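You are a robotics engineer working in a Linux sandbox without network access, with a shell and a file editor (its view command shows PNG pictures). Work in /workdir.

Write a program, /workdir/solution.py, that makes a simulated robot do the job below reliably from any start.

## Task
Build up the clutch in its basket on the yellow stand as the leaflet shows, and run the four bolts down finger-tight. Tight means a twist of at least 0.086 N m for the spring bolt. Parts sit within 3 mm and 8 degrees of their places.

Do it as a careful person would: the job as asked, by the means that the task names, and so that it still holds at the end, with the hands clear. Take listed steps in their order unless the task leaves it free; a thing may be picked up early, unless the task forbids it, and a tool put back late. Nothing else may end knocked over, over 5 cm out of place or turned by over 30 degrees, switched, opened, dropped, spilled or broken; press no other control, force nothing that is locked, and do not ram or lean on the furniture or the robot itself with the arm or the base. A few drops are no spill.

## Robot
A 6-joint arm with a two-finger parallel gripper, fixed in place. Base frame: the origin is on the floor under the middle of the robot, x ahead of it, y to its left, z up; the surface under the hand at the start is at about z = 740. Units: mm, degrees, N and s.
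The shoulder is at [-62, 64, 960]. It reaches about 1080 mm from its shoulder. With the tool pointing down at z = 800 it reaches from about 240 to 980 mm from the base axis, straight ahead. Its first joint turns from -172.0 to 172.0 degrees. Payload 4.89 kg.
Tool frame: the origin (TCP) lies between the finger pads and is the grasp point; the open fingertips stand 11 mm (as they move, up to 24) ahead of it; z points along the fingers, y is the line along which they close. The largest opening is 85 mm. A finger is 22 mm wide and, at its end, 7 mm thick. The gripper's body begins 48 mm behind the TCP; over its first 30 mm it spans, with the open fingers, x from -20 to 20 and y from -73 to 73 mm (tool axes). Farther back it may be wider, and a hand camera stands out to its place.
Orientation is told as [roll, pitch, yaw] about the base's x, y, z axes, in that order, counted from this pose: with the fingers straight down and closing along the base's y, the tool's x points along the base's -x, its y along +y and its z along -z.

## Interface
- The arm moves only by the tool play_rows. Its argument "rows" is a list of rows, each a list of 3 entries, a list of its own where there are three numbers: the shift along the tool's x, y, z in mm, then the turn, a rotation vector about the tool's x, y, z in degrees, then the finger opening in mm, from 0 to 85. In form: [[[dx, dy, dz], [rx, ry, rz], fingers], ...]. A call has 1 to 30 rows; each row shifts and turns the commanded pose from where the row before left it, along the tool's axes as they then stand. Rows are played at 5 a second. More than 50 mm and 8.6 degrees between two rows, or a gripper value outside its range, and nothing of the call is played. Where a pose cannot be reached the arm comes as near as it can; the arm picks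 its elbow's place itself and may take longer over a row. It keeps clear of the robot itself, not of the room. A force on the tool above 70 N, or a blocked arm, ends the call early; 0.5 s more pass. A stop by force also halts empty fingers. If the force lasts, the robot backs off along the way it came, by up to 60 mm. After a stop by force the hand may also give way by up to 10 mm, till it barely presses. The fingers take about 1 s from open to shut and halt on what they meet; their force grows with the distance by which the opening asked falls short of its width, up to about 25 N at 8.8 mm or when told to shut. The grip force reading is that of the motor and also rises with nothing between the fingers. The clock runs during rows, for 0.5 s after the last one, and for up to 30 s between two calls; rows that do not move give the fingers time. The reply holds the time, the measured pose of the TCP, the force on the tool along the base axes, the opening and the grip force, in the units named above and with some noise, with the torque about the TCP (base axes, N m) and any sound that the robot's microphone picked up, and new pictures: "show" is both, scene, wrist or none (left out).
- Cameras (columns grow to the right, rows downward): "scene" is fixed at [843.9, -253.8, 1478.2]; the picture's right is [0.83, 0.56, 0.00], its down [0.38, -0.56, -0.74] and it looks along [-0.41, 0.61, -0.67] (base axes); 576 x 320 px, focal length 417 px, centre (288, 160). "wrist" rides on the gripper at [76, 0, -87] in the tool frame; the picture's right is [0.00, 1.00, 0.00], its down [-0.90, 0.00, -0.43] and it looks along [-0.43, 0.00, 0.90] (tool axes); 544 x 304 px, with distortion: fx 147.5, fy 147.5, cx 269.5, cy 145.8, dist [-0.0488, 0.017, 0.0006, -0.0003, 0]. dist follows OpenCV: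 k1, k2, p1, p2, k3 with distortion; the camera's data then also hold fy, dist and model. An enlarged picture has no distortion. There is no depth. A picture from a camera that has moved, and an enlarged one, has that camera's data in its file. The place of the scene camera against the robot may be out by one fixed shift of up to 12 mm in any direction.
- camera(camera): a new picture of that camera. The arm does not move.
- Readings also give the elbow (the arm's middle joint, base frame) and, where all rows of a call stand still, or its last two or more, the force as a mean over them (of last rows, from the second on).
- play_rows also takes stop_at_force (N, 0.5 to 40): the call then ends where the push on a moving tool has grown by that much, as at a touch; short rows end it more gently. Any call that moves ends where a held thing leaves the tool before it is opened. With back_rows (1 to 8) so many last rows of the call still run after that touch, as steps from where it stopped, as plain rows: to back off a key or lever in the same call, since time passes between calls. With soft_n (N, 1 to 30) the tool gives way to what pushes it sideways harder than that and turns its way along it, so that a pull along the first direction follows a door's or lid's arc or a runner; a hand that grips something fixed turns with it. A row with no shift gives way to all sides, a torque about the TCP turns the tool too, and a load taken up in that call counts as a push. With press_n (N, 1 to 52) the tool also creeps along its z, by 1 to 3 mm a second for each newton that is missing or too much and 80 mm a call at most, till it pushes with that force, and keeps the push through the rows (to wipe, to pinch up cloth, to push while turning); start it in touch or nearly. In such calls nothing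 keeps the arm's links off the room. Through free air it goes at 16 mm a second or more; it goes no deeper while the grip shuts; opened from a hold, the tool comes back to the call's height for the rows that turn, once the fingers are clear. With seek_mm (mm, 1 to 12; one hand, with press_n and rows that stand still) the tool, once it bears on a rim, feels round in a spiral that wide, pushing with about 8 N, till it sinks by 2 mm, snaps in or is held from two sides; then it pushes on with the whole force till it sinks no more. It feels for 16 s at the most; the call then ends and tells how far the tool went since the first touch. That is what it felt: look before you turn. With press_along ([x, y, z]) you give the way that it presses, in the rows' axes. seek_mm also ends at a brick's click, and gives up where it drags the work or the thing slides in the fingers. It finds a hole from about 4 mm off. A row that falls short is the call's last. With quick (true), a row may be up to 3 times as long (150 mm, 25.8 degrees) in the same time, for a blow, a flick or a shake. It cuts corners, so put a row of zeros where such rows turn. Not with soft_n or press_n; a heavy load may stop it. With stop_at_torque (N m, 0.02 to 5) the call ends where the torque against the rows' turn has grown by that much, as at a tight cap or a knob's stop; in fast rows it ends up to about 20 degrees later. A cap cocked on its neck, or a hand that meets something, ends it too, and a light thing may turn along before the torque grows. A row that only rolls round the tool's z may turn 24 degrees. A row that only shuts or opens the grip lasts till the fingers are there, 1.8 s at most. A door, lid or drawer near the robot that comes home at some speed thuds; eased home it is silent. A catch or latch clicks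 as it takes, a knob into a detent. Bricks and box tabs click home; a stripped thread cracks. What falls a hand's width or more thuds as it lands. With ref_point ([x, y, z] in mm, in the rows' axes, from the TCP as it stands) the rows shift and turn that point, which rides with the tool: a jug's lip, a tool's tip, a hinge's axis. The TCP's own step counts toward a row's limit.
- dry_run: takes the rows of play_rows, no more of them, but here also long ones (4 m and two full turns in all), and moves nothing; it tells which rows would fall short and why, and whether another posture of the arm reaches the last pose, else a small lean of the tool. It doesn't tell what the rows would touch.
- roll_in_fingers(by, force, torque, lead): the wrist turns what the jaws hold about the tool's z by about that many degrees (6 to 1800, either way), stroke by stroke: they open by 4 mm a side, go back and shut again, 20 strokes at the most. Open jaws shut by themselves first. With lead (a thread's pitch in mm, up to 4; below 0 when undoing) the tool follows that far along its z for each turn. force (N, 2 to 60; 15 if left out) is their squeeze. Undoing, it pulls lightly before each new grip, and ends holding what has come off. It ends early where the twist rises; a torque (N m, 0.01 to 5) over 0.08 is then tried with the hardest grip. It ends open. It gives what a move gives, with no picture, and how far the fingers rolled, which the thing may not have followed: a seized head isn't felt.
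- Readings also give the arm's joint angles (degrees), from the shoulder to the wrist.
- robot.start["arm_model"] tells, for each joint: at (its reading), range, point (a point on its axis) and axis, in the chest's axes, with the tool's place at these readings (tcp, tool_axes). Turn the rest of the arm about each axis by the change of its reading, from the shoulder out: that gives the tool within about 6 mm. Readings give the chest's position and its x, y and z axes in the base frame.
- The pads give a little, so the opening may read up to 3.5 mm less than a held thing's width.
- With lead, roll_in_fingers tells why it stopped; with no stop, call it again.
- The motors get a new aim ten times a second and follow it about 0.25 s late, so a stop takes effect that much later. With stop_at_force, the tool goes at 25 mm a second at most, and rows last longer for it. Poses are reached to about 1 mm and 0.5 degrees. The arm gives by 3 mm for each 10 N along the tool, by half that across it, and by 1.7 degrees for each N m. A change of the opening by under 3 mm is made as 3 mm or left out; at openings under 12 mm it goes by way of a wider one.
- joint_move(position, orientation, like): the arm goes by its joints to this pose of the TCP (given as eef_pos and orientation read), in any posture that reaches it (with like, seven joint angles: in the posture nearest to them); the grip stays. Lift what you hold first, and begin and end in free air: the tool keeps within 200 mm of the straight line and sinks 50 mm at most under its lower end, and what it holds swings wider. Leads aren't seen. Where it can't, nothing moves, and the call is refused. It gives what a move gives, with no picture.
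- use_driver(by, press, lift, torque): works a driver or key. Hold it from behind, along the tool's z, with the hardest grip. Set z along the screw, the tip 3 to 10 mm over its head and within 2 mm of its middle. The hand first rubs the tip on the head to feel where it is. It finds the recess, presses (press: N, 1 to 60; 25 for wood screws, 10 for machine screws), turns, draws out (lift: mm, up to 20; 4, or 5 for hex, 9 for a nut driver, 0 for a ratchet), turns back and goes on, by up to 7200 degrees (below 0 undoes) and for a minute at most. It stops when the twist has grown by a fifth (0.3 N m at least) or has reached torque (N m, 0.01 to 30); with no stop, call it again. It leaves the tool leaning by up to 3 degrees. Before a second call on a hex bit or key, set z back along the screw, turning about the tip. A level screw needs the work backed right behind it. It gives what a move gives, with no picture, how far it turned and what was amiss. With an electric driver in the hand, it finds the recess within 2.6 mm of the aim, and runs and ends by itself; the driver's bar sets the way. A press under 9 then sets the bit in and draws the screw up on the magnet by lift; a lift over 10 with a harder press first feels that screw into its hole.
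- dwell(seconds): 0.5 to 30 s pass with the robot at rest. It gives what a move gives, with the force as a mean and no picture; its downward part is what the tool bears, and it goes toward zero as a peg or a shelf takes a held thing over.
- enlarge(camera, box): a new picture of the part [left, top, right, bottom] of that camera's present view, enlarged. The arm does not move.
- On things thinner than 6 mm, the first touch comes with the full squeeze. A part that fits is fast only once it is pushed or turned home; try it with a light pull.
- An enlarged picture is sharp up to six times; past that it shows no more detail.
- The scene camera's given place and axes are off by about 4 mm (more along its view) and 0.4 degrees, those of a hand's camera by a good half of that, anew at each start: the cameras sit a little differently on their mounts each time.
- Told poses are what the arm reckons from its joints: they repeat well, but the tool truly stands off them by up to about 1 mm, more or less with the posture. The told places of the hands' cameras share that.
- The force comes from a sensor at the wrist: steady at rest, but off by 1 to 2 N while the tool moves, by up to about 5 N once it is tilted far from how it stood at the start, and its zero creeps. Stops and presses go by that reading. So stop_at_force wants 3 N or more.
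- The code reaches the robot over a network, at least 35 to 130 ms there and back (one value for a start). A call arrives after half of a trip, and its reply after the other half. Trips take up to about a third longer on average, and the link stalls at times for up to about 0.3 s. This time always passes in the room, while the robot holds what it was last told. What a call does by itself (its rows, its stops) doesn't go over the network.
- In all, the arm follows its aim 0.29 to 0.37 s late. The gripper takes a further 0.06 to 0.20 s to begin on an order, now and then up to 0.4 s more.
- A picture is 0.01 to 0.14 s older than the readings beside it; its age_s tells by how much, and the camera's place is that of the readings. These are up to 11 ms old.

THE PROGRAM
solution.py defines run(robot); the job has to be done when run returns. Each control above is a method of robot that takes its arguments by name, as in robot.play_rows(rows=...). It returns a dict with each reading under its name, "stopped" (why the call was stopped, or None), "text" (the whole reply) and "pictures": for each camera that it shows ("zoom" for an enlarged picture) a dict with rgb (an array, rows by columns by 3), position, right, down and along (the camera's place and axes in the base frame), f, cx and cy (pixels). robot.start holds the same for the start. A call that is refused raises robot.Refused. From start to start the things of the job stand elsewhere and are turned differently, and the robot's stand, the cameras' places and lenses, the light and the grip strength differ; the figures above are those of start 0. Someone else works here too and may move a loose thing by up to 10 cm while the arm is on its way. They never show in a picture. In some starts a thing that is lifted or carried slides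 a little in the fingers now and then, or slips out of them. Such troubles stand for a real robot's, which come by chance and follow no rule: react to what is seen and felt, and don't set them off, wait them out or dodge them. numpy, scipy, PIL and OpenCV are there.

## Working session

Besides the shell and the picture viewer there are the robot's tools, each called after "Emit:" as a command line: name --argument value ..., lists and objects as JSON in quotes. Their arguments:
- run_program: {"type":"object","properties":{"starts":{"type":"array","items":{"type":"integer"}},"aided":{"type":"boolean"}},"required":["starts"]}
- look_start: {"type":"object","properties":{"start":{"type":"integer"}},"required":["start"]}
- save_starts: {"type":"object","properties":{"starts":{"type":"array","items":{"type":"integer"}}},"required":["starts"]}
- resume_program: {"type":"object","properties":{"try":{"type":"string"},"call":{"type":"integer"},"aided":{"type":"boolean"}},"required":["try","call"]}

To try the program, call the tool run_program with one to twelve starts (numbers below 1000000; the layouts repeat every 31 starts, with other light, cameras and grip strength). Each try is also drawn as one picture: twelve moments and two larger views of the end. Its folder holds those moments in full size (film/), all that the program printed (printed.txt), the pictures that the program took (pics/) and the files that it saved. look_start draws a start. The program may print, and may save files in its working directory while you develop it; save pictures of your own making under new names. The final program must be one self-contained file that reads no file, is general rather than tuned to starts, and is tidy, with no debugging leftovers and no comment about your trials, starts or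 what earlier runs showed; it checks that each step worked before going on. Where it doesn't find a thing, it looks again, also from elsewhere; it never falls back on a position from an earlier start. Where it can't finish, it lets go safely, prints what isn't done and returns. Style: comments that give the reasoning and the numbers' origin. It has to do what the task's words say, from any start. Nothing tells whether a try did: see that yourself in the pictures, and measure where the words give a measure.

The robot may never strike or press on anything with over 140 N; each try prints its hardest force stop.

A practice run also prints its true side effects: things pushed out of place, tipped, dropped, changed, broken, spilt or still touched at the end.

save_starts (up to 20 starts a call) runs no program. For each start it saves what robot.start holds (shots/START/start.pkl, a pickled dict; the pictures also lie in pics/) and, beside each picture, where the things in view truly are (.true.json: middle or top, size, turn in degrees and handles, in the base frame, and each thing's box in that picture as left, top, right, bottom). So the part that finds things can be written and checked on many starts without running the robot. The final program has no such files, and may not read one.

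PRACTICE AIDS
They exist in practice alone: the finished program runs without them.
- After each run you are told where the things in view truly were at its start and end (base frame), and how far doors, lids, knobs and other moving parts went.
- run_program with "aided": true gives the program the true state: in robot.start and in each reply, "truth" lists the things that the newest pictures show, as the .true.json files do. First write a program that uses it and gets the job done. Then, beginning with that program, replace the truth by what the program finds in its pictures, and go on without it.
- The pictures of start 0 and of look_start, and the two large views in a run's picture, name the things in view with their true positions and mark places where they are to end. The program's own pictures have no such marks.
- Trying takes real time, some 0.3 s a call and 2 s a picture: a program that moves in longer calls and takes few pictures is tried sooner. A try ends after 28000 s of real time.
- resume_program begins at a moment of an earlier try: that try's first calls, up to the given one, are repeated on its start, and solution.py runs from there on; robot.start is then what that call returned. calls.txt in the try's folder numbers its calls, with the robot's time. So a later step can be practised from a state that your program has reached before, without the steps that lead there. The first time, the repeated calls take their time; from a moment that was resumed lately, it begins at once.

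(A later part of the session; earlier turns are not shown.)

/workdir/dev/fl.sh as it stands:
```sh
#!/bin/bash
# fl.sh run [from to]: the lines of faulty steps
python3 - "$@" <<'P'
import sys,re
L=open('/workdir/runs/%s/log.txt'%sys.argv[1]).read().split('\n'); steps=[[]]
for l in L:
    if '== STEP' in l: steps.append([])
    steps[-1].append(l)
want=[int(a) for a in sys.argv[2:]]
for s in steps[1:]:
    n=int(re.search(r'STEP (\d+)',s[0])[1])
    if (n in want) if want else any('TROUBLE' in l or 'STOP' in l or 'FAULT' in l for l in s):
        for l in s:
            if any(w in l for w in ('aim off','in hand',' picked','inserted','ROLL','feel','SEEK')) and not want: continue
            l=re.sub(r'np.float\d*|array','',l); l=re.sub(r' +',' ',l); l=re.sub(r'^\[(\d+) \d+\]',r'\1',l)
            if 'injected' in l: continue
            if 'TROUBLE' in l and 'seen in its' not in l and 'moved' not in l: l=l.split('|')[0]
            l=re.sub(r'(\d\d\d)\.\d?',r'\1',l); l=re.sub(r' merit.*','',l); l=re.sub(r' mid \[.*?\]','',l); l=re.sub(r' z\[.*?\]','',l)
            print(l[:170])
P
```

Emit:
run_program --starts '[139]' --aided true

```text
start 139: the program ran to its end; ended at 1949 s after 697 calls; force stops 0; side effects: none; picture: runs/037_start139/film.png
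truly, at the start (base frame, mm): clutch basket middle [379.0, 412.0, 766.0], turned 2.0 degrees; thrust washer middle [94.0, 385.0, 758.0], turned 3.0 degrees; clutch hub middle [200.0, 304.0, 772.0], turned -111.0 degrees; friction plate middle [23.0, 306.0, 758.0], turned 3.0 degrees; steel plate middle [707.0, 315.0, 758.0], turned 0.0 degrees; friction plate middle [15.0, 456.0, 758.0], turned 3.0 degrees; steel plate middle [707.0, 465.0, 758.0], turned 0.0 degrees; friction plate middle [165.0, 464.0, 758.0], turned 3.0 degrees; pressure plate middle [557.0, 465.0, 760.0], turned 0.0 degrees; lifter pin middle [786.0, 444.0, 751.0], turned -105.0 degrees; clutch spring middle [613.0, 384.0, 761.0], turned -32.0 degrees; clutch spring middle [503.0, 250.0, 761.0], turned -173.0 degrees; clutch spring middle [493.0, 294.0, 761.0], turned 57.0 degrees; clutch spring middle [556.0, 283.0, 761.0], turned -49.0 degrees; spring bolt middle [605.0, 315.0, 764.0], turned 0.0 degrees; spring bolt middle [749.0, 237.0, 751.0], turned -90.0 degrees
truly, at the end (base frame, mm): clutch basket middle [379.0, 412.0, 766.0], turned 2.0 degrees; pressure plate middle [379.0, 411.0, 796.0], turned 3.0 degrees; clutch spring middle [397.0, 431.0, 805.0], turned 80.0 degrees; spring bolt middle [399.0, 394.0, 816.0], turned 122.0 degrees; peg middle [1160.0, 385.0, 745.0], turned -15.0 degrees; peg middle [1130.0, 445.0, 745.0], turned 10.0 degrees; parts board middle [632.0, 390.0, 752.0], turned 0.0 degrees; blue tub middle [1145.0, 585.0, 760.0], turned 0.0 degrees
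Trying again: the part slipped out of the fingers.
Trying again: the part slipped out of the fingers.
Trying again: no lifter pin is where one was seen.
Trying again: the yellow stand is lost from sight.
Trying again: no lifter pin is where one was seen.
Trying again: no lifter pin is where one was seen.
Trying again: the yellow stand is lost from sight.
Stopped: no lifter pin is where one was seen. Not done: fit the lifter pin.
```

```bash
cd /workdir && cp dev/final_v2.py solution.py && dev/fl.sh 037_start139 19; dev/fl.sh 037_start139 | head -60
```

```text
572 == STEP 19 fit the lifter pin cpu 68
578 locate lifter pin [786 441] -> [787 442 740] y6.2 t1.3 0.89 TRUE [786, 444, 751] y-105 t0
578 grip yaw 15 lean -0 w16.0 seat True
586 picked w15.6
588 in hand moved [-0.58 0.11 0.13] [-0.9 0.5 -0.3] share 1.00 at [381 409 842 ] TRUE [379, 411, 842] y-118 t2
588 aim off [-0.21 -0.17 -0. ] share 1.00
589 STOPPED stopped in row 5: the held thing left the tool; the commande [379, 410, 855] of 6 since pick 7.5
589 TROUBLE the part slipped out of the fingers 
598 searched clutch lifter pin (([447, 483, 754]), 0.3) TRUE [249, 565, 747] y84.0 t70
604 locate lifter pin [447 483] -> [441 482 772] y-36.7 t164 0.29 TRUE [249, 565, 747] y84.0 t70
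604 TROUBLE no lifter pin is where one was seen 
610 TROUBLE the yellow stand is lost from sight 
618 searched clutch lifter pin None TRUE [249, 565, 747] y84.0 t70
630 survey lift(406,492 0.41) leaflet
636 locate lifter pin [407 493] -> [400 495 758] y-4.3 t129 0.19 TRUE [249, 565, 747] y84.0 t70
636 TROUBLE no lifter pin is where one was seen 
644 searched clutch lifter pin None TRUE [249, 565, 747] y84.0 t70
656 survey lift(-135,502 0.44) leaflet
662 locate lifter pin [-135 503] -> [-138 492 765] y9.9 t167 0.18 TRUE [249, 565, 747] y84.0 t70
662 TROUBLE no lifter pin is where one was seen 
668 TROUBLE the yellow stand is lost from sight 
676 searched clutch lifter pin None TRUE [249, 565, 747] y84.0 t70
688 survey lift(917,324 0.38) leaflet
694 locate lifter pin [918 325] -> [922 304 741] y-5.4 t72.0 0.21 TRUE [249, 565, 747] y84.0 t70
694 TROUBLE no lifter pin is where one was seen 
697 END

321 == STEP 14 fit a spring cpu 37
327 locate spring [616 386] -> [613 382 748] y-0.8 t0.3 1.00 TRUE [613, 384, 761] y-32.0 t0
327 grip yaw 30 lean -0 w17.6 seat True
333 STOPPED stopped in row 7: the held thing left the tool; the commande [613, 383, 810] of 8 since pick 46.7
333 TROUBLE the part slipped out of the fingers 
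348 survey spri(612,378 0.71) bolt(604,309 0.91) bolt(426,256 0.66) bolt(747,235 0.64) bolt(832,304 0.47) lift(786,441 0.77) leaflet
354 locate spring [612 378] -> [613 382 749 ] y-2.7 t0.2 1.00 TRUE [613, 384, 761] y-14.0 t0
354 grip yaw 30 lean -0 w17.6 seat True
370 confirmed spring [398 393 794] y46.7 t0.2 1.00 off [-0.9 0.7 1.4] TRUE [398, 395, 805] y-87.0 t0
572 == STEP 19 fit the lifter pin cpu 68
578 locate lifter pin [786 441] -> [787 442 740] y6.2 t1.3 0.89 TRUE [786, 444, 751] y-105 t0
578 grip yaw 15 lean -0 w16.0 seat True
589 STOPPED stopped in row 5: the held thing left the tool; the commande [379, 410, 855] of 6 since pick 7.5
589 TROUBLE the part slipped out of the fingers 
598 searched clutch lifter pin (([447, 483, 754]), 0.3) TRUE [249, 565, 747] y84.0 t70
604 locate lifter pin [447 483] -> [441 482 772] y-36.7 t164 0.29 TRUE [249, 565, 747] y84.0 t70
604 TROUBLE no lifter pin is where one was seen 
610 TROUBLE the yellow stand is lost from sight 
618 searched clutch lifter pin None TRUE [249, 565, 747] y84.0 t70
630 survey lift(406,492 0.41) leaflet
636 locate lifter pin [407 493] -> [400 495 758] y-4.3 t129 0.19 TRUE [249, 565, 747] y84.0 t70
636 TROUBLE no lifter pin is where one was seen 
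644 searched clutch lifter pin None TRUE [249, 565, 747] y84.0 t70
656 survey lift(-135,502 0.44) leaflet
662 locate lifter pin [-135 503] -> [-138 492 765] y9.9 t167 0.18 TRUE [249, 565, 747] y84.0 t70
662 TROUBLE no lifter pin is where one was seen 
668 TROUBLE the yellow stand is lost from sight 
676 searched clutch lifter pin None TRUE [249, 565, 747] y84.0 t70
688 survey lift(917,324 0.38) leaflet
694 locate lifter pin [918 325] -> [922 304 741] y-5.4 t72.0 0.21 TRUE [249, 565, 747] y84.0 t70
694 TROUBLE no lifter pin is where one was seen 
697 END
```

View /workdir/runs/037_start139/film.png

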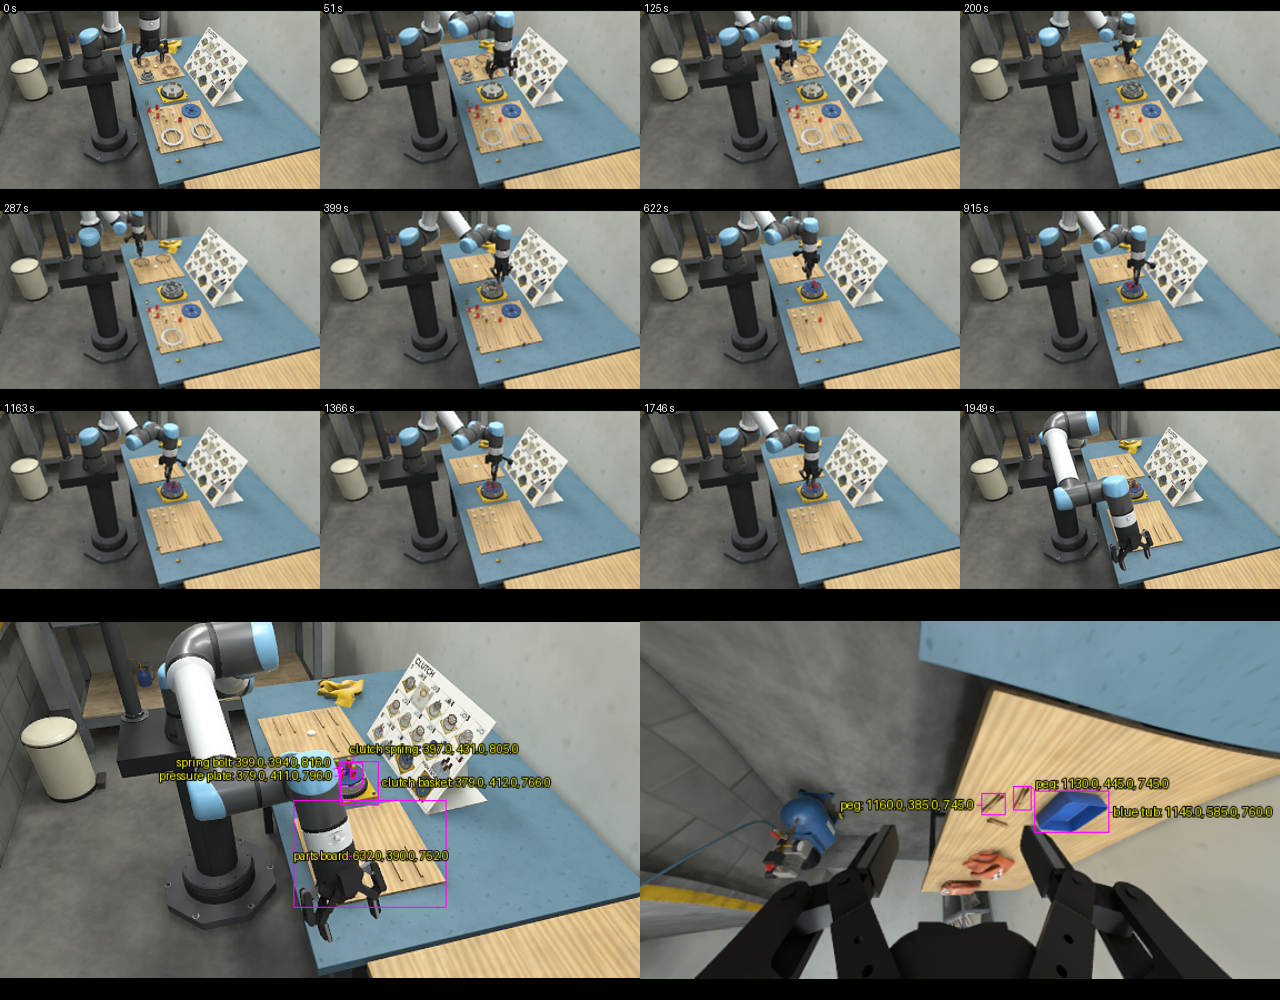

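```bash
cd /workdir && grep -n "^def \|^class \|    def " src/c_bench.py src/d_job.py | cut -c1-140
```

```text
src/c_bench.py:14:class Sighting:
src/c_bench.py:17:    def __init__(self, kind, spot, score):
src/c_bench.py:20:    def envelope(self):
src/c_bench.py:28:def board_fixtures(left):
src/c_bench.py:50:def best_square(plan, layer, seen, half, yaws, inset, allowed=1.0):
src/c_bench.py:63:class Bench:
src/c_bench.py:66:    def __init__(self, arm, eyes):
src/c_bench.py:78:    def camera_at(self, eye, yaw, lean=0.0):
src/c_bench.py:83:    def stops(self, goal, height):
src/c_bench.py:92:    def travel(self, goal):
src/c_bench.py:97:    def haul(self, goal, grip):
src/c_bench.py:107:        def height(T):
src/c_bench.py:116:    def stack(self):
src/c_bench.py:120:    def ground(self, points):
src/c_bench.py:128:    def obstacles(self, near, leave_out=lambda sighting: False):
src/c_bench.py:136:    def clearance(self, T, openings, points):
src/c_bench.py:162:    def spot_stand(self, view):
src/c_bench.py:170:    def stand_guesses(self):
src/c_bench.py:179:    def stand_near(self, guess):
src/c_bench.py:192:    def follow_stand(self):
src/c_bench.py:206:    def find_stand(self):
src/c_bench.py:220:        def boards_beside(frame):
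src/c_bench.py:229:    def calibrate(self):
src/c_bench.py:250:        def misses(x):
src/c_bench.py:271:    def find_furniture(self, views):
src/c_bench.py:306:    def survey(self):
src/c_bench.py:325:    def list_parts(self, views):
src/c_bench.py:338:    def sightings(self, kind, view):
src/c_bench.py:348:    def trust(self, kind, spot):
src/c_bench.py:352:    def explained(self, sighting):
src/c_bench.py:367:    def is_fitted(self, kind, T):
src/c_bench.py:373:    def next_sighting(self, kind):
src/c_bench.py:388:    def search_clutch(self, kind):
src/c_bench.py:405:    def look(self, point, radius):
src/c_bench.py:418:    def close_views(self, point, window):
src/c_bench.py:443:    def neighbours(self, kind, T, views):
src/c_bench.py:470:    def free_spots(self, near):
src/d_job.py:10:def turns(T, step):
src/d_job.py:14:def alike(T, poses, distance):
src/d_job.py:20:def lowest_finger(R, width):
src/d_job.py:26:def drop_height(grip):
src/d_job.py:32:def ways_to_rest(grip):
src/d_job.py:47:class Hand:
src/d_job.py:48:    def __init__(self, bench):
src/d_job.py:55:    def inspect(self, sighting):
src/d_job.py:71:    def choose_grip(self, kind, T, views):
src/d_job.py:96:    def twist(self, tool):
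src/d_job.py:100:    def pick(self, grip):
src/d_job.py:132:    def in_hand(self, view):
src/d_job.py:153:    def let_go(self, by=7.0):
src/d_job.py:159:    def resting_place(self):
src/d_job.py:184:    def handiest(self, poses):
src/d_job.py:186:        def merit(T):
src/d_job.py:191:    def set_down(self):
src/d_job.py:205:    def recover(self):
src/d_job.py:220:    def push(self, path):
src/d_job.py:230:    def nudge(self, spot, top):
src/d_job.py:246:    def sweep(self):
src/d_job.py:259:    def aim(self, goals, height, mark, window):
src/d_job.py:276:    def insert(self, goals, entry, mark, window, slack=4.0, beyond=4.0, seek=0.0):
src/d_job.py:291:    def steer(self, T, seat):
src/d_job.py:316:class Job:
src/d_job.py:317:    def __init__(self, robot):
src/d_job.py:327:    def steps(self):
src/d_job.py:341:    def at_post(self, post, z):
src/d_job.py:345:    def find(self, kind):
src/d_job.py:356:    def fetch(self, kind, seat):
src/d_job.py:378:    def look_in(self, kind, seat):
src/d_job.py:389:    def seen_on(self, kind, seat, views, deeper=0.0):
src/d_job.py:401:    def confirm(self, kind, seat, views=None):
src/d_job.py:408:    def fit_washer(self):
src/d_job.py:418:    def fit_hub(self):
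src/d_job.py:425:    def fit_ring(self, kind, height):
src/d_job.py:439:    def fit_plate(self, height):
src/d_job.py:450:    def post_mark(self, post):
src/d_job.py:453:    def fit_spring(self, post):
src/d_job.py:460:    def fit_bolt(self, post):
src/d_job.py:473:    def run_down(self, bolt):
src/d_job.py:495:    def fit_pin(self):
src/d_job.py:504:    def attempt(self, step):
src/d_job.py:519:    def run(self):
src/d_job.py:530:def run(robot):
```

```bash
cd /workdir && cat src/c_bench.py
```

```text
# ---------------------------------------------------------------- the bench

CRUISE = TABLE + 140.0       # the empty hand's height on the way, with the fingertips 27 mm over the clutch
EYE_LEVEL = TABLE + 207.0    # the camera's least height for a close look: the fingertips then pass the clutch

# The camera with its bracket, and the wrist's flange, in the tool frame.
UPPER_BOXES = np.array([([38, -32, -118], [102, 32, -74]), ([-45, -45, -242], [45, 45, -100])], float)
# Extra room wanted round each of hand_boxes and UPPER_BOXES: the pads' place is known best.
ALLOWANCE = np.array([5, 0, 0, 1, 3, 3, 0, 0, 1, 3, 3, 7, 10], float)


class Sighting:
    """Something that looks like a loose part."""

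    def __init__(self, kind, spot, score):
        self.kind, self.spot, self.score = kind, spot, score

    def envelope(self):
        """The room that it may take up, to within the sighting's error."""
        kind = self.kind
        radius, top = kind.radius + (4 if isinstance(kind, Turned) else 2), TABLE + 11 + kind.height
        crown = POST_CIRCLE + 6 if kind is HUB else 0
        return self.spot * [1, 1, 0] + shell([(0, TABLE + 19), (radius, TABLE + 19), (crown, top)], spacing=5)


def board_fixtures(left):
    """Points on a board's edge and on what is fixed to it, in the board's frame. The left one has
    three pairs of rails and the washer's pedestal; the right one two pairs and nine pegs."""
    points = [repeated(4, line([BOARD_HALF, -BOARD_HALF, BOARD_TOP], [BOARD_HALF, BOARD_HALF, BOARD_TOP], 150))[:, :3]]
    for x, y in [(-75, 75), (-75, -75), (75, 75)] if left else [(75, 75), (75, -75)]:
        points += [sheet([x - 52, y + rail - 3, 17], 104 * X, 6 * Y, 3) for rail in (-25, 25)]
    if left:
        points.append(shell([(12, 17), (10, 17), (10, 21), (0, 21)]))
    else:
        for i in (-1, 0, 1):
            for j in (-1, 0, 1):
                radius, top = [(8.0, 23), (7.0, 25), (5.5, 17)][abs(i) + abs(j)]
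                points.append(shell([(radius, 11), (radius, top), (0, top)], (48 * i - 75, 48 * j - 75), 1.5))
    return np.vstack(points)


STAND_BODY = np.vstack([sheet([-75, -75, 13], 150 * X, 150 * Y, 3),
                        *[shell([(6, 17), (0, 17)], screw) for screw in product((-64, 64), repeat=2)],
                        shell([(69, GEAR_TOP), (59, FLOOR), (59, RIM), (53.5, RIM), (53.5, FLOOR)], spacing=2.5),
                        shell([(53, FLOOR), (11, FLOOR), (11, SHAFT_TOP), (0, SHAFT_TOP)], spacing=4)])


def best_square(plan, layer, seen, half, yaws, inset, allowed=1.0):
    """Score and pose of the square whose rim, inset wide, best has the layer inside and not outside."""
    x, y = plan.offsets(1.45 * half + 20)
    found = []
    for yaw in yaws:
        c, s = heading(yaw)[:2]
        out = np.maximum(np.abs(c * x + s * y), np.abs(c * y - s * x)) - half
        score = plan.mean(layer, seen, (out < 0) & (out > -inset)) - plan.mean(layer, seen, (out > 0) & (out < 14))
        i, j = np.unravel_index((score * allowed).argmax(), score.shape)
        found.append((score[i, j], level([*plan.xy[i, j], TABLE], yaw)))
    return max(found, key=lambda t: t[0])


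class Bench:
    """What stands where, and how to get about among it."""

    def __init__(self, arm, eyes):
        self.arm, self.eyes = arm, eyes
        self.stand = self.frame = None       # frame: at the stand, x along the boards, y toward the leaflet
        self.boards, self.fixed, self.leaflet = [], np.empty((0, 3)), np.empty((0, 3))
        self.loose, self.doubted = [], []    # sightings: those believed, and those that led to nothing
        self.fitted = []                     # (kind, pose in the stand's frame)
        self.surveys = 0
        self.outdated = False                # things may have moved since the last survey
        self.astray = False                  # the part in turn may lie on the clutch or against it

    # ---- getting about

    def camera_at(self, eye, yaw, lean=0.0):
        """The tool pose that puts the camera at eye."""
        R = pointing(yaw, lean)
        return pose(eye - R @ CAMERA_AT, R)

    def stops(self, goal, height):
        """The corners of a way to goal, at that height or over it. Places beside the leaflet
        are left and reached straight from the front."""
        far = apart(self.arm.p, goal[:3, 3]) > 150
        ends = [shifted(T, max(0.0, height - T[2, 3]) * Z) for T in (self.arm.aim, goal)]
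        fronts = [shifted(T, -far * max(0.0, carry(inverse(self.frame), T[:3, 3])[1] - 40) * self.frame[:3, 1])
                  for T in ends]
        return [ends[0], *fronts, ends[1]]

    def travel(self, goal):
        """Up, across and down, unless it is a short way high over the bench."""
        short = apart(self.arm.p, goal[:3, 3]) < 150 and min(self.arm.p[2], goal[2, 3]) > CRUISE - 25
        self.arm.move(*([] if short else self.stops(goal, CRUISE)), goal)

    def haul(self, goal, grip):
        """Carries a part to goal no higher than need be, so that it hasn't far to fall if it slips:
        40 mm over the boards, which clears all that lies flat, and 9 mm over anything taller."""
        arm, stops = self.arm, self.stops(goal, 0.0)
        tall = self.obstacles((arm.p + goal[:3, 3]) / 2)
        tall = tall[tall[:, 2] > TABLE + 40]
        tree = cKDTree(tall[:, :2])
        load = np.vstack([carry(grip.H, grip.kind.body[::5])]
                         + [corners_of(*box) for box in np.vstack([hand_boxes(grip.width), UPPER_BOXES])])

        def height(T):
            points = np.vstack([carry(T, load), arm.wrist(T)[0] - 60 * Z])
            below = [tall[near, 2].max(initial=TABLE + 40) for near in tree.query_ball_point(points[:, :2], 25)]
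            return T[2, 3] + max(0.0, (below - points[:, 2]).max() + 9)
        way = stops[:1] + [arm.within_reach(T) for a, b in zip(stops, stops[1:]) for T in arm.leg(a, b, 25)]
        heights = np.maximum.accumulate([height(T) for T in way + way[-1:]])[1:]      # it climbs a row early
        arm.move(*[shifted(T, (z - T[2, 3]) * Z) for T, z in zip(way, heights)], goal)

    @property
    def stack(self):
        """How high the basket is filled."""
        return max([FLOOR] + [T[2, 3] + kind.face for kind, T in self.fitted if isinstance(kind, Disc)])

    def ground(self, points):
        """The height of the table, board, stand or stack under each point."""
        height = np.zeros(np.shape(points)[:-1])
        for T, half, top in [(board, BOARD_HALF, BOARD_TOP) for board in self.boards] + [(self.stand, 75, STAND_TOP)]:
            height[(np.abs(carry(inverse(T), points)[..., :2]) < half).all(-1)] = top
        height[np.linalg.norm((points - self.stand[:3, 3])[..., :2], axis=-1) < 54] = self.stack
        return self.stand[2, 3] + height

    def obstacles(self, near, leave_out=lambda sighting: False):
        clutch = np.vstack([STAND_BODY] + [carry(T, kind.body) for kind, T in self.fitted])
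        points = np.vstack([self.fixed, self.leaflet, carry(self.stand, clutch)]
                           + [s.envelope() for s in self.loose if not leave_out(s)])
        # Only tall things matter beyond the fingers' reach, as the hand leans by 63 degrees at most.
        distance = np.hypot(*(points - near)[:, :2].T)
        return points[(distance < 400) & (points[:, 2] - TABLE > 0.25 * (distance - 130))]

    def clearance(self, T, openings, points):
        """By how much the hand at T, at these openings, stays clear of the points and the ground."""
        wrist, beyond = self.arm.wrist(T)
        if beyond is not None or wrist[:, 2].min() < TABLE + 125:      # its housings are up to 60 mm in radius
            return -np.inf
        if angle_between(wrist[2] - wrist[0], T[:3, 0]) > 150:         # the last joint has +-175 degrees
            return -np.inf
        local, tall = carry(inverse(T), points), points[points[:, 2] > TABLE + 55][::5]
        least = np.linalg.norm(tall[:, None] - wrist, axis=2).min(initial=np.inf) - 70
        local = local[(np.abs(local[:, :2]) < 125).all(1) & (local[:, 2] < 37)]
        for opening in openings:
            for (low, high), allowance in zip(np.vstack([hand_boxes(opening), UPPER_BOXES]), ALLOWANCE):
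                corners = carry(T, corners_of(low, high))
                if (corners[:, 2] - self.ground(corners)).min() < allowance + 0.3:
                    return -np.inf
                gaps = np.maximum(low - local, local - high)
                gaps = gaps[gaps.max(1) < allowance + 12]
                if len(gaps):
                    inside = np.minimum(gaps.max(1), 0)
                    least = min(least, (np.linalg.norm(np.maximum(gaps, 0), axis=1) + inside).min() - allowance)
                if least < -1:
                    return least
        return least

    # ---- finding the stand, the boards and the leaflet

    def spot_stand(self, view):
        """Where a yellow ring of the stand's size surrounds something that isn't yellow; else None."""
        plan = Plan(self.arm.shoulder, 1100, 4.0)
        yellow, seen = plan.lay([view], TABLE + STAND_TOP, lambda v: v.hue["gold"])
        rim, middle, beyond = (plan.mean(yellow, seen, plan.band(*r)) for r in ((68, 82), (0, 50), (112, 130)))
        peaks = plan.peaks(rim - 2 * middle - 2 * beyond, 0.05, 100)
        return np.append(peaks[0][1], TABLE) if peaks else None

    def stand_guesses(self):
        """From the scene camera first, then from the hand camera looking all round."""
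        arm = self.arm
        yield self.spot_stand(View(arm.robot.start["pictures"]["scene"]))
        for turn in (0, -90, 90, -160):
            arm.move(pose(arm.p, pointing(arm.azimuth(arm.p) + turn)))
            yield self.spot_stand(self.eyes.look(arm.p - 300 * Z, 1000))
            yield self.spot_stand(View(arm.robot.camera(camera="scene")["pictures"]["scene"]))

    def stand_near(self, guess):
        """Looks down on the guess from 430 mm. Returns the stand's pose, a wide and a near view; else None."""
        self.arm.move(self.camera_at(guess + 430 * Z, self.arm.azimuth(guess)))
        wide = self.eyes.look(guess, 1000)
        guess = self.spot_stand(wide)
        if guess is not None:
            view, plan = self.eyes.look(guess, 150), Plan(guess, 140, 1.5)
            score, stand = best_square(plan, *plan.lay([view], TABLE + STAND_TOP, lambda v: v.hue["gold"]),
                                       75, range(0, 90, 2), 6)
            if score > 0.3:
                return stand, wide, view
        return None

    def follow_stand(self):
        """The stand is not fixed to the table. Finds it again, with what is in it, in case it has been shifted."""
        self.arm.rise(max(0.0, CRUISE + 60 - self.arm.p[2]), step=35)
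        found = self.stand_near(self.stand[:3, 3])
        if not found:
            raise Trouble("the yellow stand is lost from sight")
        stand, _, view = found
        yaw = yaw_of(self.stand)
        stand = level([*stand[:2, 3], self.stand[2, 3]], yaw + wrap(yaw_of(stand) - yaw, 90))
        stand, share = fit([view], STAND_EDGES, stand, [5, 5, 0.01, 0.01, 0.01, 3], (5, 3, 1.5))
        # From this far one view is good to 2 mm, which is worse than the calibration.
        if share > 0.35 and (apart(stand[:3, 3], self.stand[:3, 3]) > 2.5 or abs(wrap(yaw_of(stand) - yaw)) > 1.5):
            self.stand = stand

    def find_stand(self):
        arm, eyes = self.arm, self.eyes
        arm.opening = 85.0
        arm.rise(max(0.0, TABLE + 340 - arm.p[2]), step=35)      # the leaflet stands 270 mm high
        looks = (self.stand_near(guess) for guess in self.stand_guesses() if guess is not None)
        found = next(filter(None, looks), None)
        if not found:
            raise Trouble("the yellow stand was not found")
        stand, wide, view = found
        floor = view.sample(view.smooth, view.project(carry(stand, arc(25, FLOOR)[None, :, :3])))
        eyes.white = np.median(floor[0], axis=0)
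        # The boards lie to the stand's sides, and the robot stands in front of it.
        wood = materials(wide.smooth, eyes.white)["wood"]

        def boards_beside(frame):
            points = carry(frame, np.vstack([sheet([x, -130, BOARD_TOP], 200 * X, 200 * Y, 10) for x in (-360, 160)]))
            points = points[wide.sees(points)]
            return wide.sample(wood, wide.project(points)[None]).mean() if len(points) else 0.0
        frames = [stand @ level((0, 0, 0), yaw) for yaw in range(0, 360, 90)]
        self.frame = max((F for F in frames if carry(inverse(F), arm.shoulder)[1] < 0), key=boards_beside)
        self.stand = self.frame
        self.calibrate()

    def calibrate(self):
        """Finds how the hand camera sits on its mount, together with the stand's pose, from five
        views with the hand turned and leaning. A touch on the shaft ties the heights to the fingertips."""
        arm, eyes, views = self.arm, self.eyes, []
        top, azimuth = carry(self.stand, SHAFT_TOP * Z), arm.azimuth(self.stand[:3, 3])
        for turn, lean, height, back in ((0, 0, 230, 0), (-100, 0, 150, 0), (100, 0, 150, 0),
                                         (50, 22, 130, 110), (-40, -18, 160, 20)):
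            arm.move(self.camera_at(top + height * Z - back * heading(azimuth + turn), azimuth + turn, lean))
            views.append(eyes.look(top - 25 * Z, 85))
        arm.opening = 0.0
        arm.move(pose(top + 90 * Z, pointing(azimuth)), pose(top + 36 * Z, pointing(azimuth)))
        if not arm.feel(-20 * Z, gently=20):
            raise Trouble("the shaft was not where the pictures showed it")
        table = arm.p[2] - tip_reach(0) - SHAFT_TOP
        arm.opening = 17.0
        arm.rise(70, step=12)
        fingers = eyes.look(arm.p - 20 * Z, 30)

        edges = np.vstack([STAND_EDGES, SHAFT_EDGES])
        x = np.r_[np.zeros(6), self.stand[:3, 3], yaw_of(self.stand)]

        def misses(x):
            # The priors are the stated errors of the mount, and the touch's 0.2 mm.
            parts = [x[:3] / 3, x[3:6] / 0.3, np.full(25, (x[8] - table) / 1.0)]
            for view, points, target, normal in matches:
                view.mend(x[:6])
                parts.append(((view.project(carry(level(x[6:9], x[9]), points)) - target) * normal).sum(1))
            return np.concatenate(parts)
        for reach in (14, 8, 5, 3, 2, 2):
            matches = []
            for view in views:
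                view.mend(x[:6])
                seen = edges[view.sees(carry(level(x[6:9], x[9]), edges[:, :3]))]
                target, normal, found = find_edges(view, placed(level(x[6:9], x[9]), seen), reach)
                matches.append((view, seen[found, :3], target[found], normal[found]))
            x = least_squares(misses, x, loss="cauchy", f_scale=max(0.4, reach / 6)).x
        if np.median(np.abs(misses(x))) > 0.6:
            raise Trouble("the views of the stand do not agree")
        eyes.mount, self.stand = x[:6], level(x[6:9], x[9])
        fingers.mend(eyes.mount)
        eyes.find_pads(fingers)

    def find_furniture(self, views):
        plan = Plan(self.frame[:3, 3], 620, 3.0)
        local = carry(inverse(self.frame), plan.points(TABLE))
        wood, seen = plan.lay(views, TABLE + BOARD_TOP, lambda v: v.hue["wood"])
        self.boards, fixed, yaws = [], [], yaw_of(self.frame) + np.arange(-30, 31, 2)
        for side in (-1, 1):
            allowed = np.hypot(local[..., 0] - 270 * side, local[..., 1]) < 190
            score, board = best_square(plan, wood, seen, BOARD_HALF, yaws, 14, allowed)
            if score < 0.4:
                raise Trouble("a board was not found")
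            board[2, 3] = self.stand[2, 3]
            board, _ = fit(views, BOARD_EDGES, board, [9, 9, 0.01, 0.01, 0.01, 3], (8, 4, 2, 1.5))
            self.boards.append(board)
            fixed.append(carry(board, board_fixtures(side < 0)))
        self.fixed = np.vstack(fixed)
        self.frame = level(self.stand[:3, 3], bearing(self.boards[0][:3, 0] + self.boards[1][:3, 0]))

        # The leaflet's foot is a 425 mm line with white paper behind it and none before it.
        paper, seen = plan.lay(views, TABLE, lambda v: v.hue["grey"])
        allowed = (np.abs(local[..., 0]) < 250) & (local[..., 1] > 90) & (local[..., 1] < 330)
        x, y = plan.offsets(260)
        found = []
        for yaw in yaw_of(self.frame) + np.arange(-30, 31, 2):
            c, s = heading(yaw)[:2]
            along, behind = np.abs(c * x + s * y), c * y - s * x
            inside = (along < 212) & (behind > 0) & (behind < 12)
            around = (along < 240) & (np.abs(behind) < 12) & ~inside
            score = allowed * (plan.mean(paper, seen, inside) - plan.mean(paper, seen, around))
            found += [(peak, level([*xy, TABLE], yaw)) for peak, xy in plan.peaks(score, 0.3, 200)[:1]]
        if found:      # it leans back by 145 mm over its height of 265 mm
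            foot = max(found, key=lambda t: t[0])[1]
            self.leaflet = carry(foot, sheet([-220, -3, 0], 440 * X, np.array([0, 148, 272]), 8))

    # ---- finding the parts

    def survey(self):
        """Looks the bench over from four places, which differ from one survey to the next,
        and lists the loose parts."""
        views, yaw = [], yaw_of(self.frame)
        if abs(wrap(yaw - self.arm.azimuth(self.stand[:3, 3]))) > 90:
            yaw += 180
        x_shift, y_shift = ((0, -20), (110, -100), (-90, 30), (60, -170))[self.surveys % 4]
        self.surveys += 1
        stops = [carry(self.frame, [x + x_shift, y_shift, 0]) for x in (-390, -130, 130, 390)]
        for stop in stops[::1 if apart(stops[0], self.arm.p) < apart(stops[-1], self.arm.p) else -1]:
            self.arm.opening = 85.0
            self.travel(self.camera_at(stop + 330 * Z - 40 * heading(yaw), yaw))
            middle = stop - y_shift * self.frame[:3, 1]
            views += [self.eyes.look(middle + aside * self.frame[:3, 1], 140) for aside in (-140, 130)]
        if not len(self.fixed):
            self.find_furniture(views)
        self.list_parts(views)
        self.outdated = False

    def list_parts(self, views):
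        """The best sightings of each kind that is still to be fitted. Large parts come first,
        since their holes and shadows can pass for small ones."""
        self.loose = []
        for kind in KINDS:
            left = kind.count - sum(fitted is kind for fitted, _ in self.fitted)
            if left:
                sightings = [s for view in views for s in self.sightings(kind, view)]
                for sighting in sorted(sightings, key=lambda s: -s.score):
                    listed = sum(s.kind is kind for s in self.loose)
                    if listed < left and not self.explained(sighting):
                        self.loose.append(sighting)

    def sightings(self, kind, view):
        height, width = view.rgb.shape[:2]
        plan = Plan(view.at_height([width / 2, height / 2], TABLE), 330, 2.0 if kind.radius > 30 else 1.5)
        z = TABLE + 17
        if kind in (BOLT, PIN):      # the stand has the one's colour and its gear the other's
            plan.blind = np.abs(carry(inverse(self.stand), plan.points(z))[..., :2]).max(2) < 79
        for score, xy in plan.peaks(kind.rate(plan, view, z), kind.least, max(9, kind.radius / 2)):
            # A steep view tells the place better than a slanting one.
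            yield Sighting(kind, np.append(xy, z), score * -view.ray(view.project([*xy, z]))[2] * self.trust(kind, xy))

    def trust(self, kind, spot):
        """Falls with each time that a sighting there has led to nothing."""
        return 0.4 ** sum(other.kind is kind and apart(other.spot, spot) < 12 for other in self.doubted)

    def explained(self, sighting):
        """Whether a sighting is nothing new: listed already, the clutch or the leaflet."""
        kind, spot = sighting.kind, sighting.spot
        for other in self.loose:
            solid = other.kind in (WASHER, HUB, PLATE)
            if (other.kind is kind or solid) and apart(spot, other.spot) < max(15, other.kind.radius):
                return True
        if len(self.leaflet):
            along, back = unit(self.leaflet[1] - self.leaflet[0]), spot - self.leaflet[0]
            depth = back @ np.cross(Z, along)
            if depth > -8 and -0.6 * depth < back @ along < 440 + 0.6 * depth:
                return True
        x, y, _ = carry(inverse(self.frame), spot)
        return abs(x) > 620 or abs(y) > 400 or apart(spot, self.stand[:3, 3]) < (70 if kind is SPRING else 45)

    def is_fitted(self, kind, T):
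        """Whether a small part at T is one that has been fitted: no other has room that near to it."""
        middle = carry(inverse(self.stand) @ T, kind.middle)
        return isinstance(kind, Turned) and any(
            other is kind and np.linalg.norm(carry(seat, kind.middle) - middle) < 8 for other, seat in self.fitted)

    def next_sighting(self, kind):
        """Takes the likeliest part of that kind off the list; one that has gone astray comes first."""
        stray = self.search_clutch(kind) if self.astray else None
        if stray:
            return stray
        if self.outdated or not any(s.kind is kind for s in self.loose):
            self.survey()
        sighting = max((s for s in self.loose if s.kind is kind), key=lambda s: s.score, default=None)
        self.astray = sighting is None
        if sighting is None:
            self.doubted = []
            raise Trouble("no %s is in sight" % kind.name)
        self.loose.remove(sighting)
        return sighting

    def search_clutch(self, kind):
        """A sighting of a part that lies on the clutch or against it, where a survey is blind; else None."""
        if kind in (SPRING, BOLT):      # only their places on the stand tell those fitted from the one sought
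            self.follow_stand()
        centre = carry(self.stand, (self.stack + 20) * Z)
        views = self.close_views(centre, 150 if isinstance(kind, Disc) else 110)
        if isinstance(kind, Disc):
            T, share = kind.locate(views, centre, self.ground, within=105)
            found = [Sighting(kind, carry(T, kind.middle), share)] if share > kind.sure else []
        else:
            plan = Plan(centre, 100, 1.5)
            found = [Sighting(kind, np.append(xy, z), score) for z in TABLE + np.arange(8, 100, 6)
                     for score, xy in plan.peaks(sum(kind.rate(plan, view, z) for view in views) / 3, kind.least, 9)]
        for sighting in found:
            sighting.score *= self.trust(kind, sighting.spot)
        return max((s for s in found if s.score > 0.25), key=lambda s: s.score, default=None)

    def look(self, point, radius):
        """A view without the colours of the stand, its gear and the small parts that have been fitted."""
        view = self.eyes.look(point, radius)
        clutch = view.cover(carry(self.stand, arc(56, RIM)[:, :3]))
        for hue, points in (("gold", corners_of([-77, -77, 0], [77, 77, STAND_TOP + 1])),
                            ("dark", shell([(71, STAND_TOP), (71, GEAR_TOP), (60, RIM)], spacing=6))):
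            view.hue[hue] *= 1 - view.cover(carry(self.stand, points)) * (1 - clutch)
        for kind, T in self.fitted:
            if isinstance(kind, Turned):
                swollen = kind.middle + 1.15 * (kind.body - kind.middle)
                view.hue[kind.hue] *= 1 - view.cover(carry(self.stand @ T, swollen))
        return view

    def close_views(self, point, window):
        """Three views of a point, from its sides and from the near side. The hand is turned to keep
        clear of the leaflet, and tipped about the point where the arm can't reach over it."""
        arm, options = self.arm, []
        points, across = self.obstacles(point), heading(bearing(point - arm.shoulder) + 90)
        above = np.append(point[:2], max(EYE_LEVEL, point[2] + 180))
        ways = product((0, 12, -12, 24, -24, -34, -44), (0, -45, 45, -90, 90, -135, 135))
        for tip, turn in sorted(ways, key=lambda way: abs(way[0]) + abs(way[1]) / 8):
            yaw = arm.azimuth(point) + turn
            tipped = pose(point, spin(tip * across)) @ pose(-point)
            poses = [tipped @ self.camera_at(above + aside * heading(yaw + 90) - back * heading(yaw), yaw)
                     for aside, back in ((-85, 0), (0, 70), (85, 0))]
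            options.append((min(self.clearance(T, [85.0], points) for T in poses), poses))
            if options[-1][0] > 6:
                break
        room, poses = max(options, key=lambda option: option[0])
        if room < 0:
            raise Trouble("there is no room to look")
        views = []
        for T in poses[::1 if apart(poses[0][:3, 3], arm.p) < apart(poses[-1][:3, 3], arm.p) else -1]:
            arm.opening = 85.0
            self.travel(T)
            views.append(self.look(point, window))
        return views

    def neighbours(self, kind, T, views):
        """Points that all views show in a small part's colour, other than those of the part at T."""
        middle = carry(T, kind.height / 2 * Z)
        plan = Plan(middle, kind.window, 1.5)
        points = np.vstack([plan.points(z).reshape(-1, 3) for z in np.arange(3, 38, 2.0) + self.stand[2, 3]])
        points = points[points[:, 2] > self.ground(points)]
        found = []
        for other in (SPRING, BOLT, PIN):
            keep = points
            if other is not SPRING:      # shadows, the stand and the washer share the others' colours
                spots = [s.spot for s in self.loose if s.kind is other] + [np.zeros(3)]
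                keep = keep[cKDTree(np.array(spots)[:, :2]).query(keep[:, :2])[0] < 22]
            votes = np.zeros(len(keep))
            for view in views:
                pixels = np.clip(view.project(keep).round().astype(int), 0, np.array(view.rgb.shape[1::-1]) - 1)
                shown = other.mask(view, middle)[pixels[:, 1], pixels[:, 0]] > 0.5
                seen = view.sees(keep)
                votes += np.where(seen, np.where(shown, 1, -9), 0)
            found.append(keep[votes >= 2])
        found = np.vstack(found)
        # The views leave a peak over the part itself; it lies within the part's outline from above.
        own = cKDTree(carry(T, kind.body)[:, :2]).query(found[:, :2])[0] < 2.5
        if isinstance(kind, Turned):
            hull = cv2.convexHull(np.float32(carry(T, kind.body)[:, :2]))
            own |= np.array([cv2.pointPolygonTest(hull, xy, True) > -1.5 for xy in found[:, :2].tolist()], bool)
        return found[~own]

    def free_spots(self, near):
        """Places on the boards with at least 35 mm of bare wood all round, the nearest good ones first."""
        points = np.vstack([self.fixed, carry(self.stand, STAND_BODY)] + [s.envelope() for s in self.loose])
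        spots = np.vstack([carry(board, sheet([-110, -110, BOARD_TOP], 220 * X, 220 * Y, 12)) for board in self.boards])
        room = cKDTree(points[:, :2]).query(spots[:, :2])[0]
        merit, chosen = np.minimum(room, 60) - 0.03 * np.linalg.norm(spots - near, axis=1), []
        for i in np.argsort(-merit):
            if room[i] > 35 and len(chosen) < 3 and all(apart(spots[i], other) > 60 for other in chosen):
                chosen.append(spots[i])
        return chosen
```

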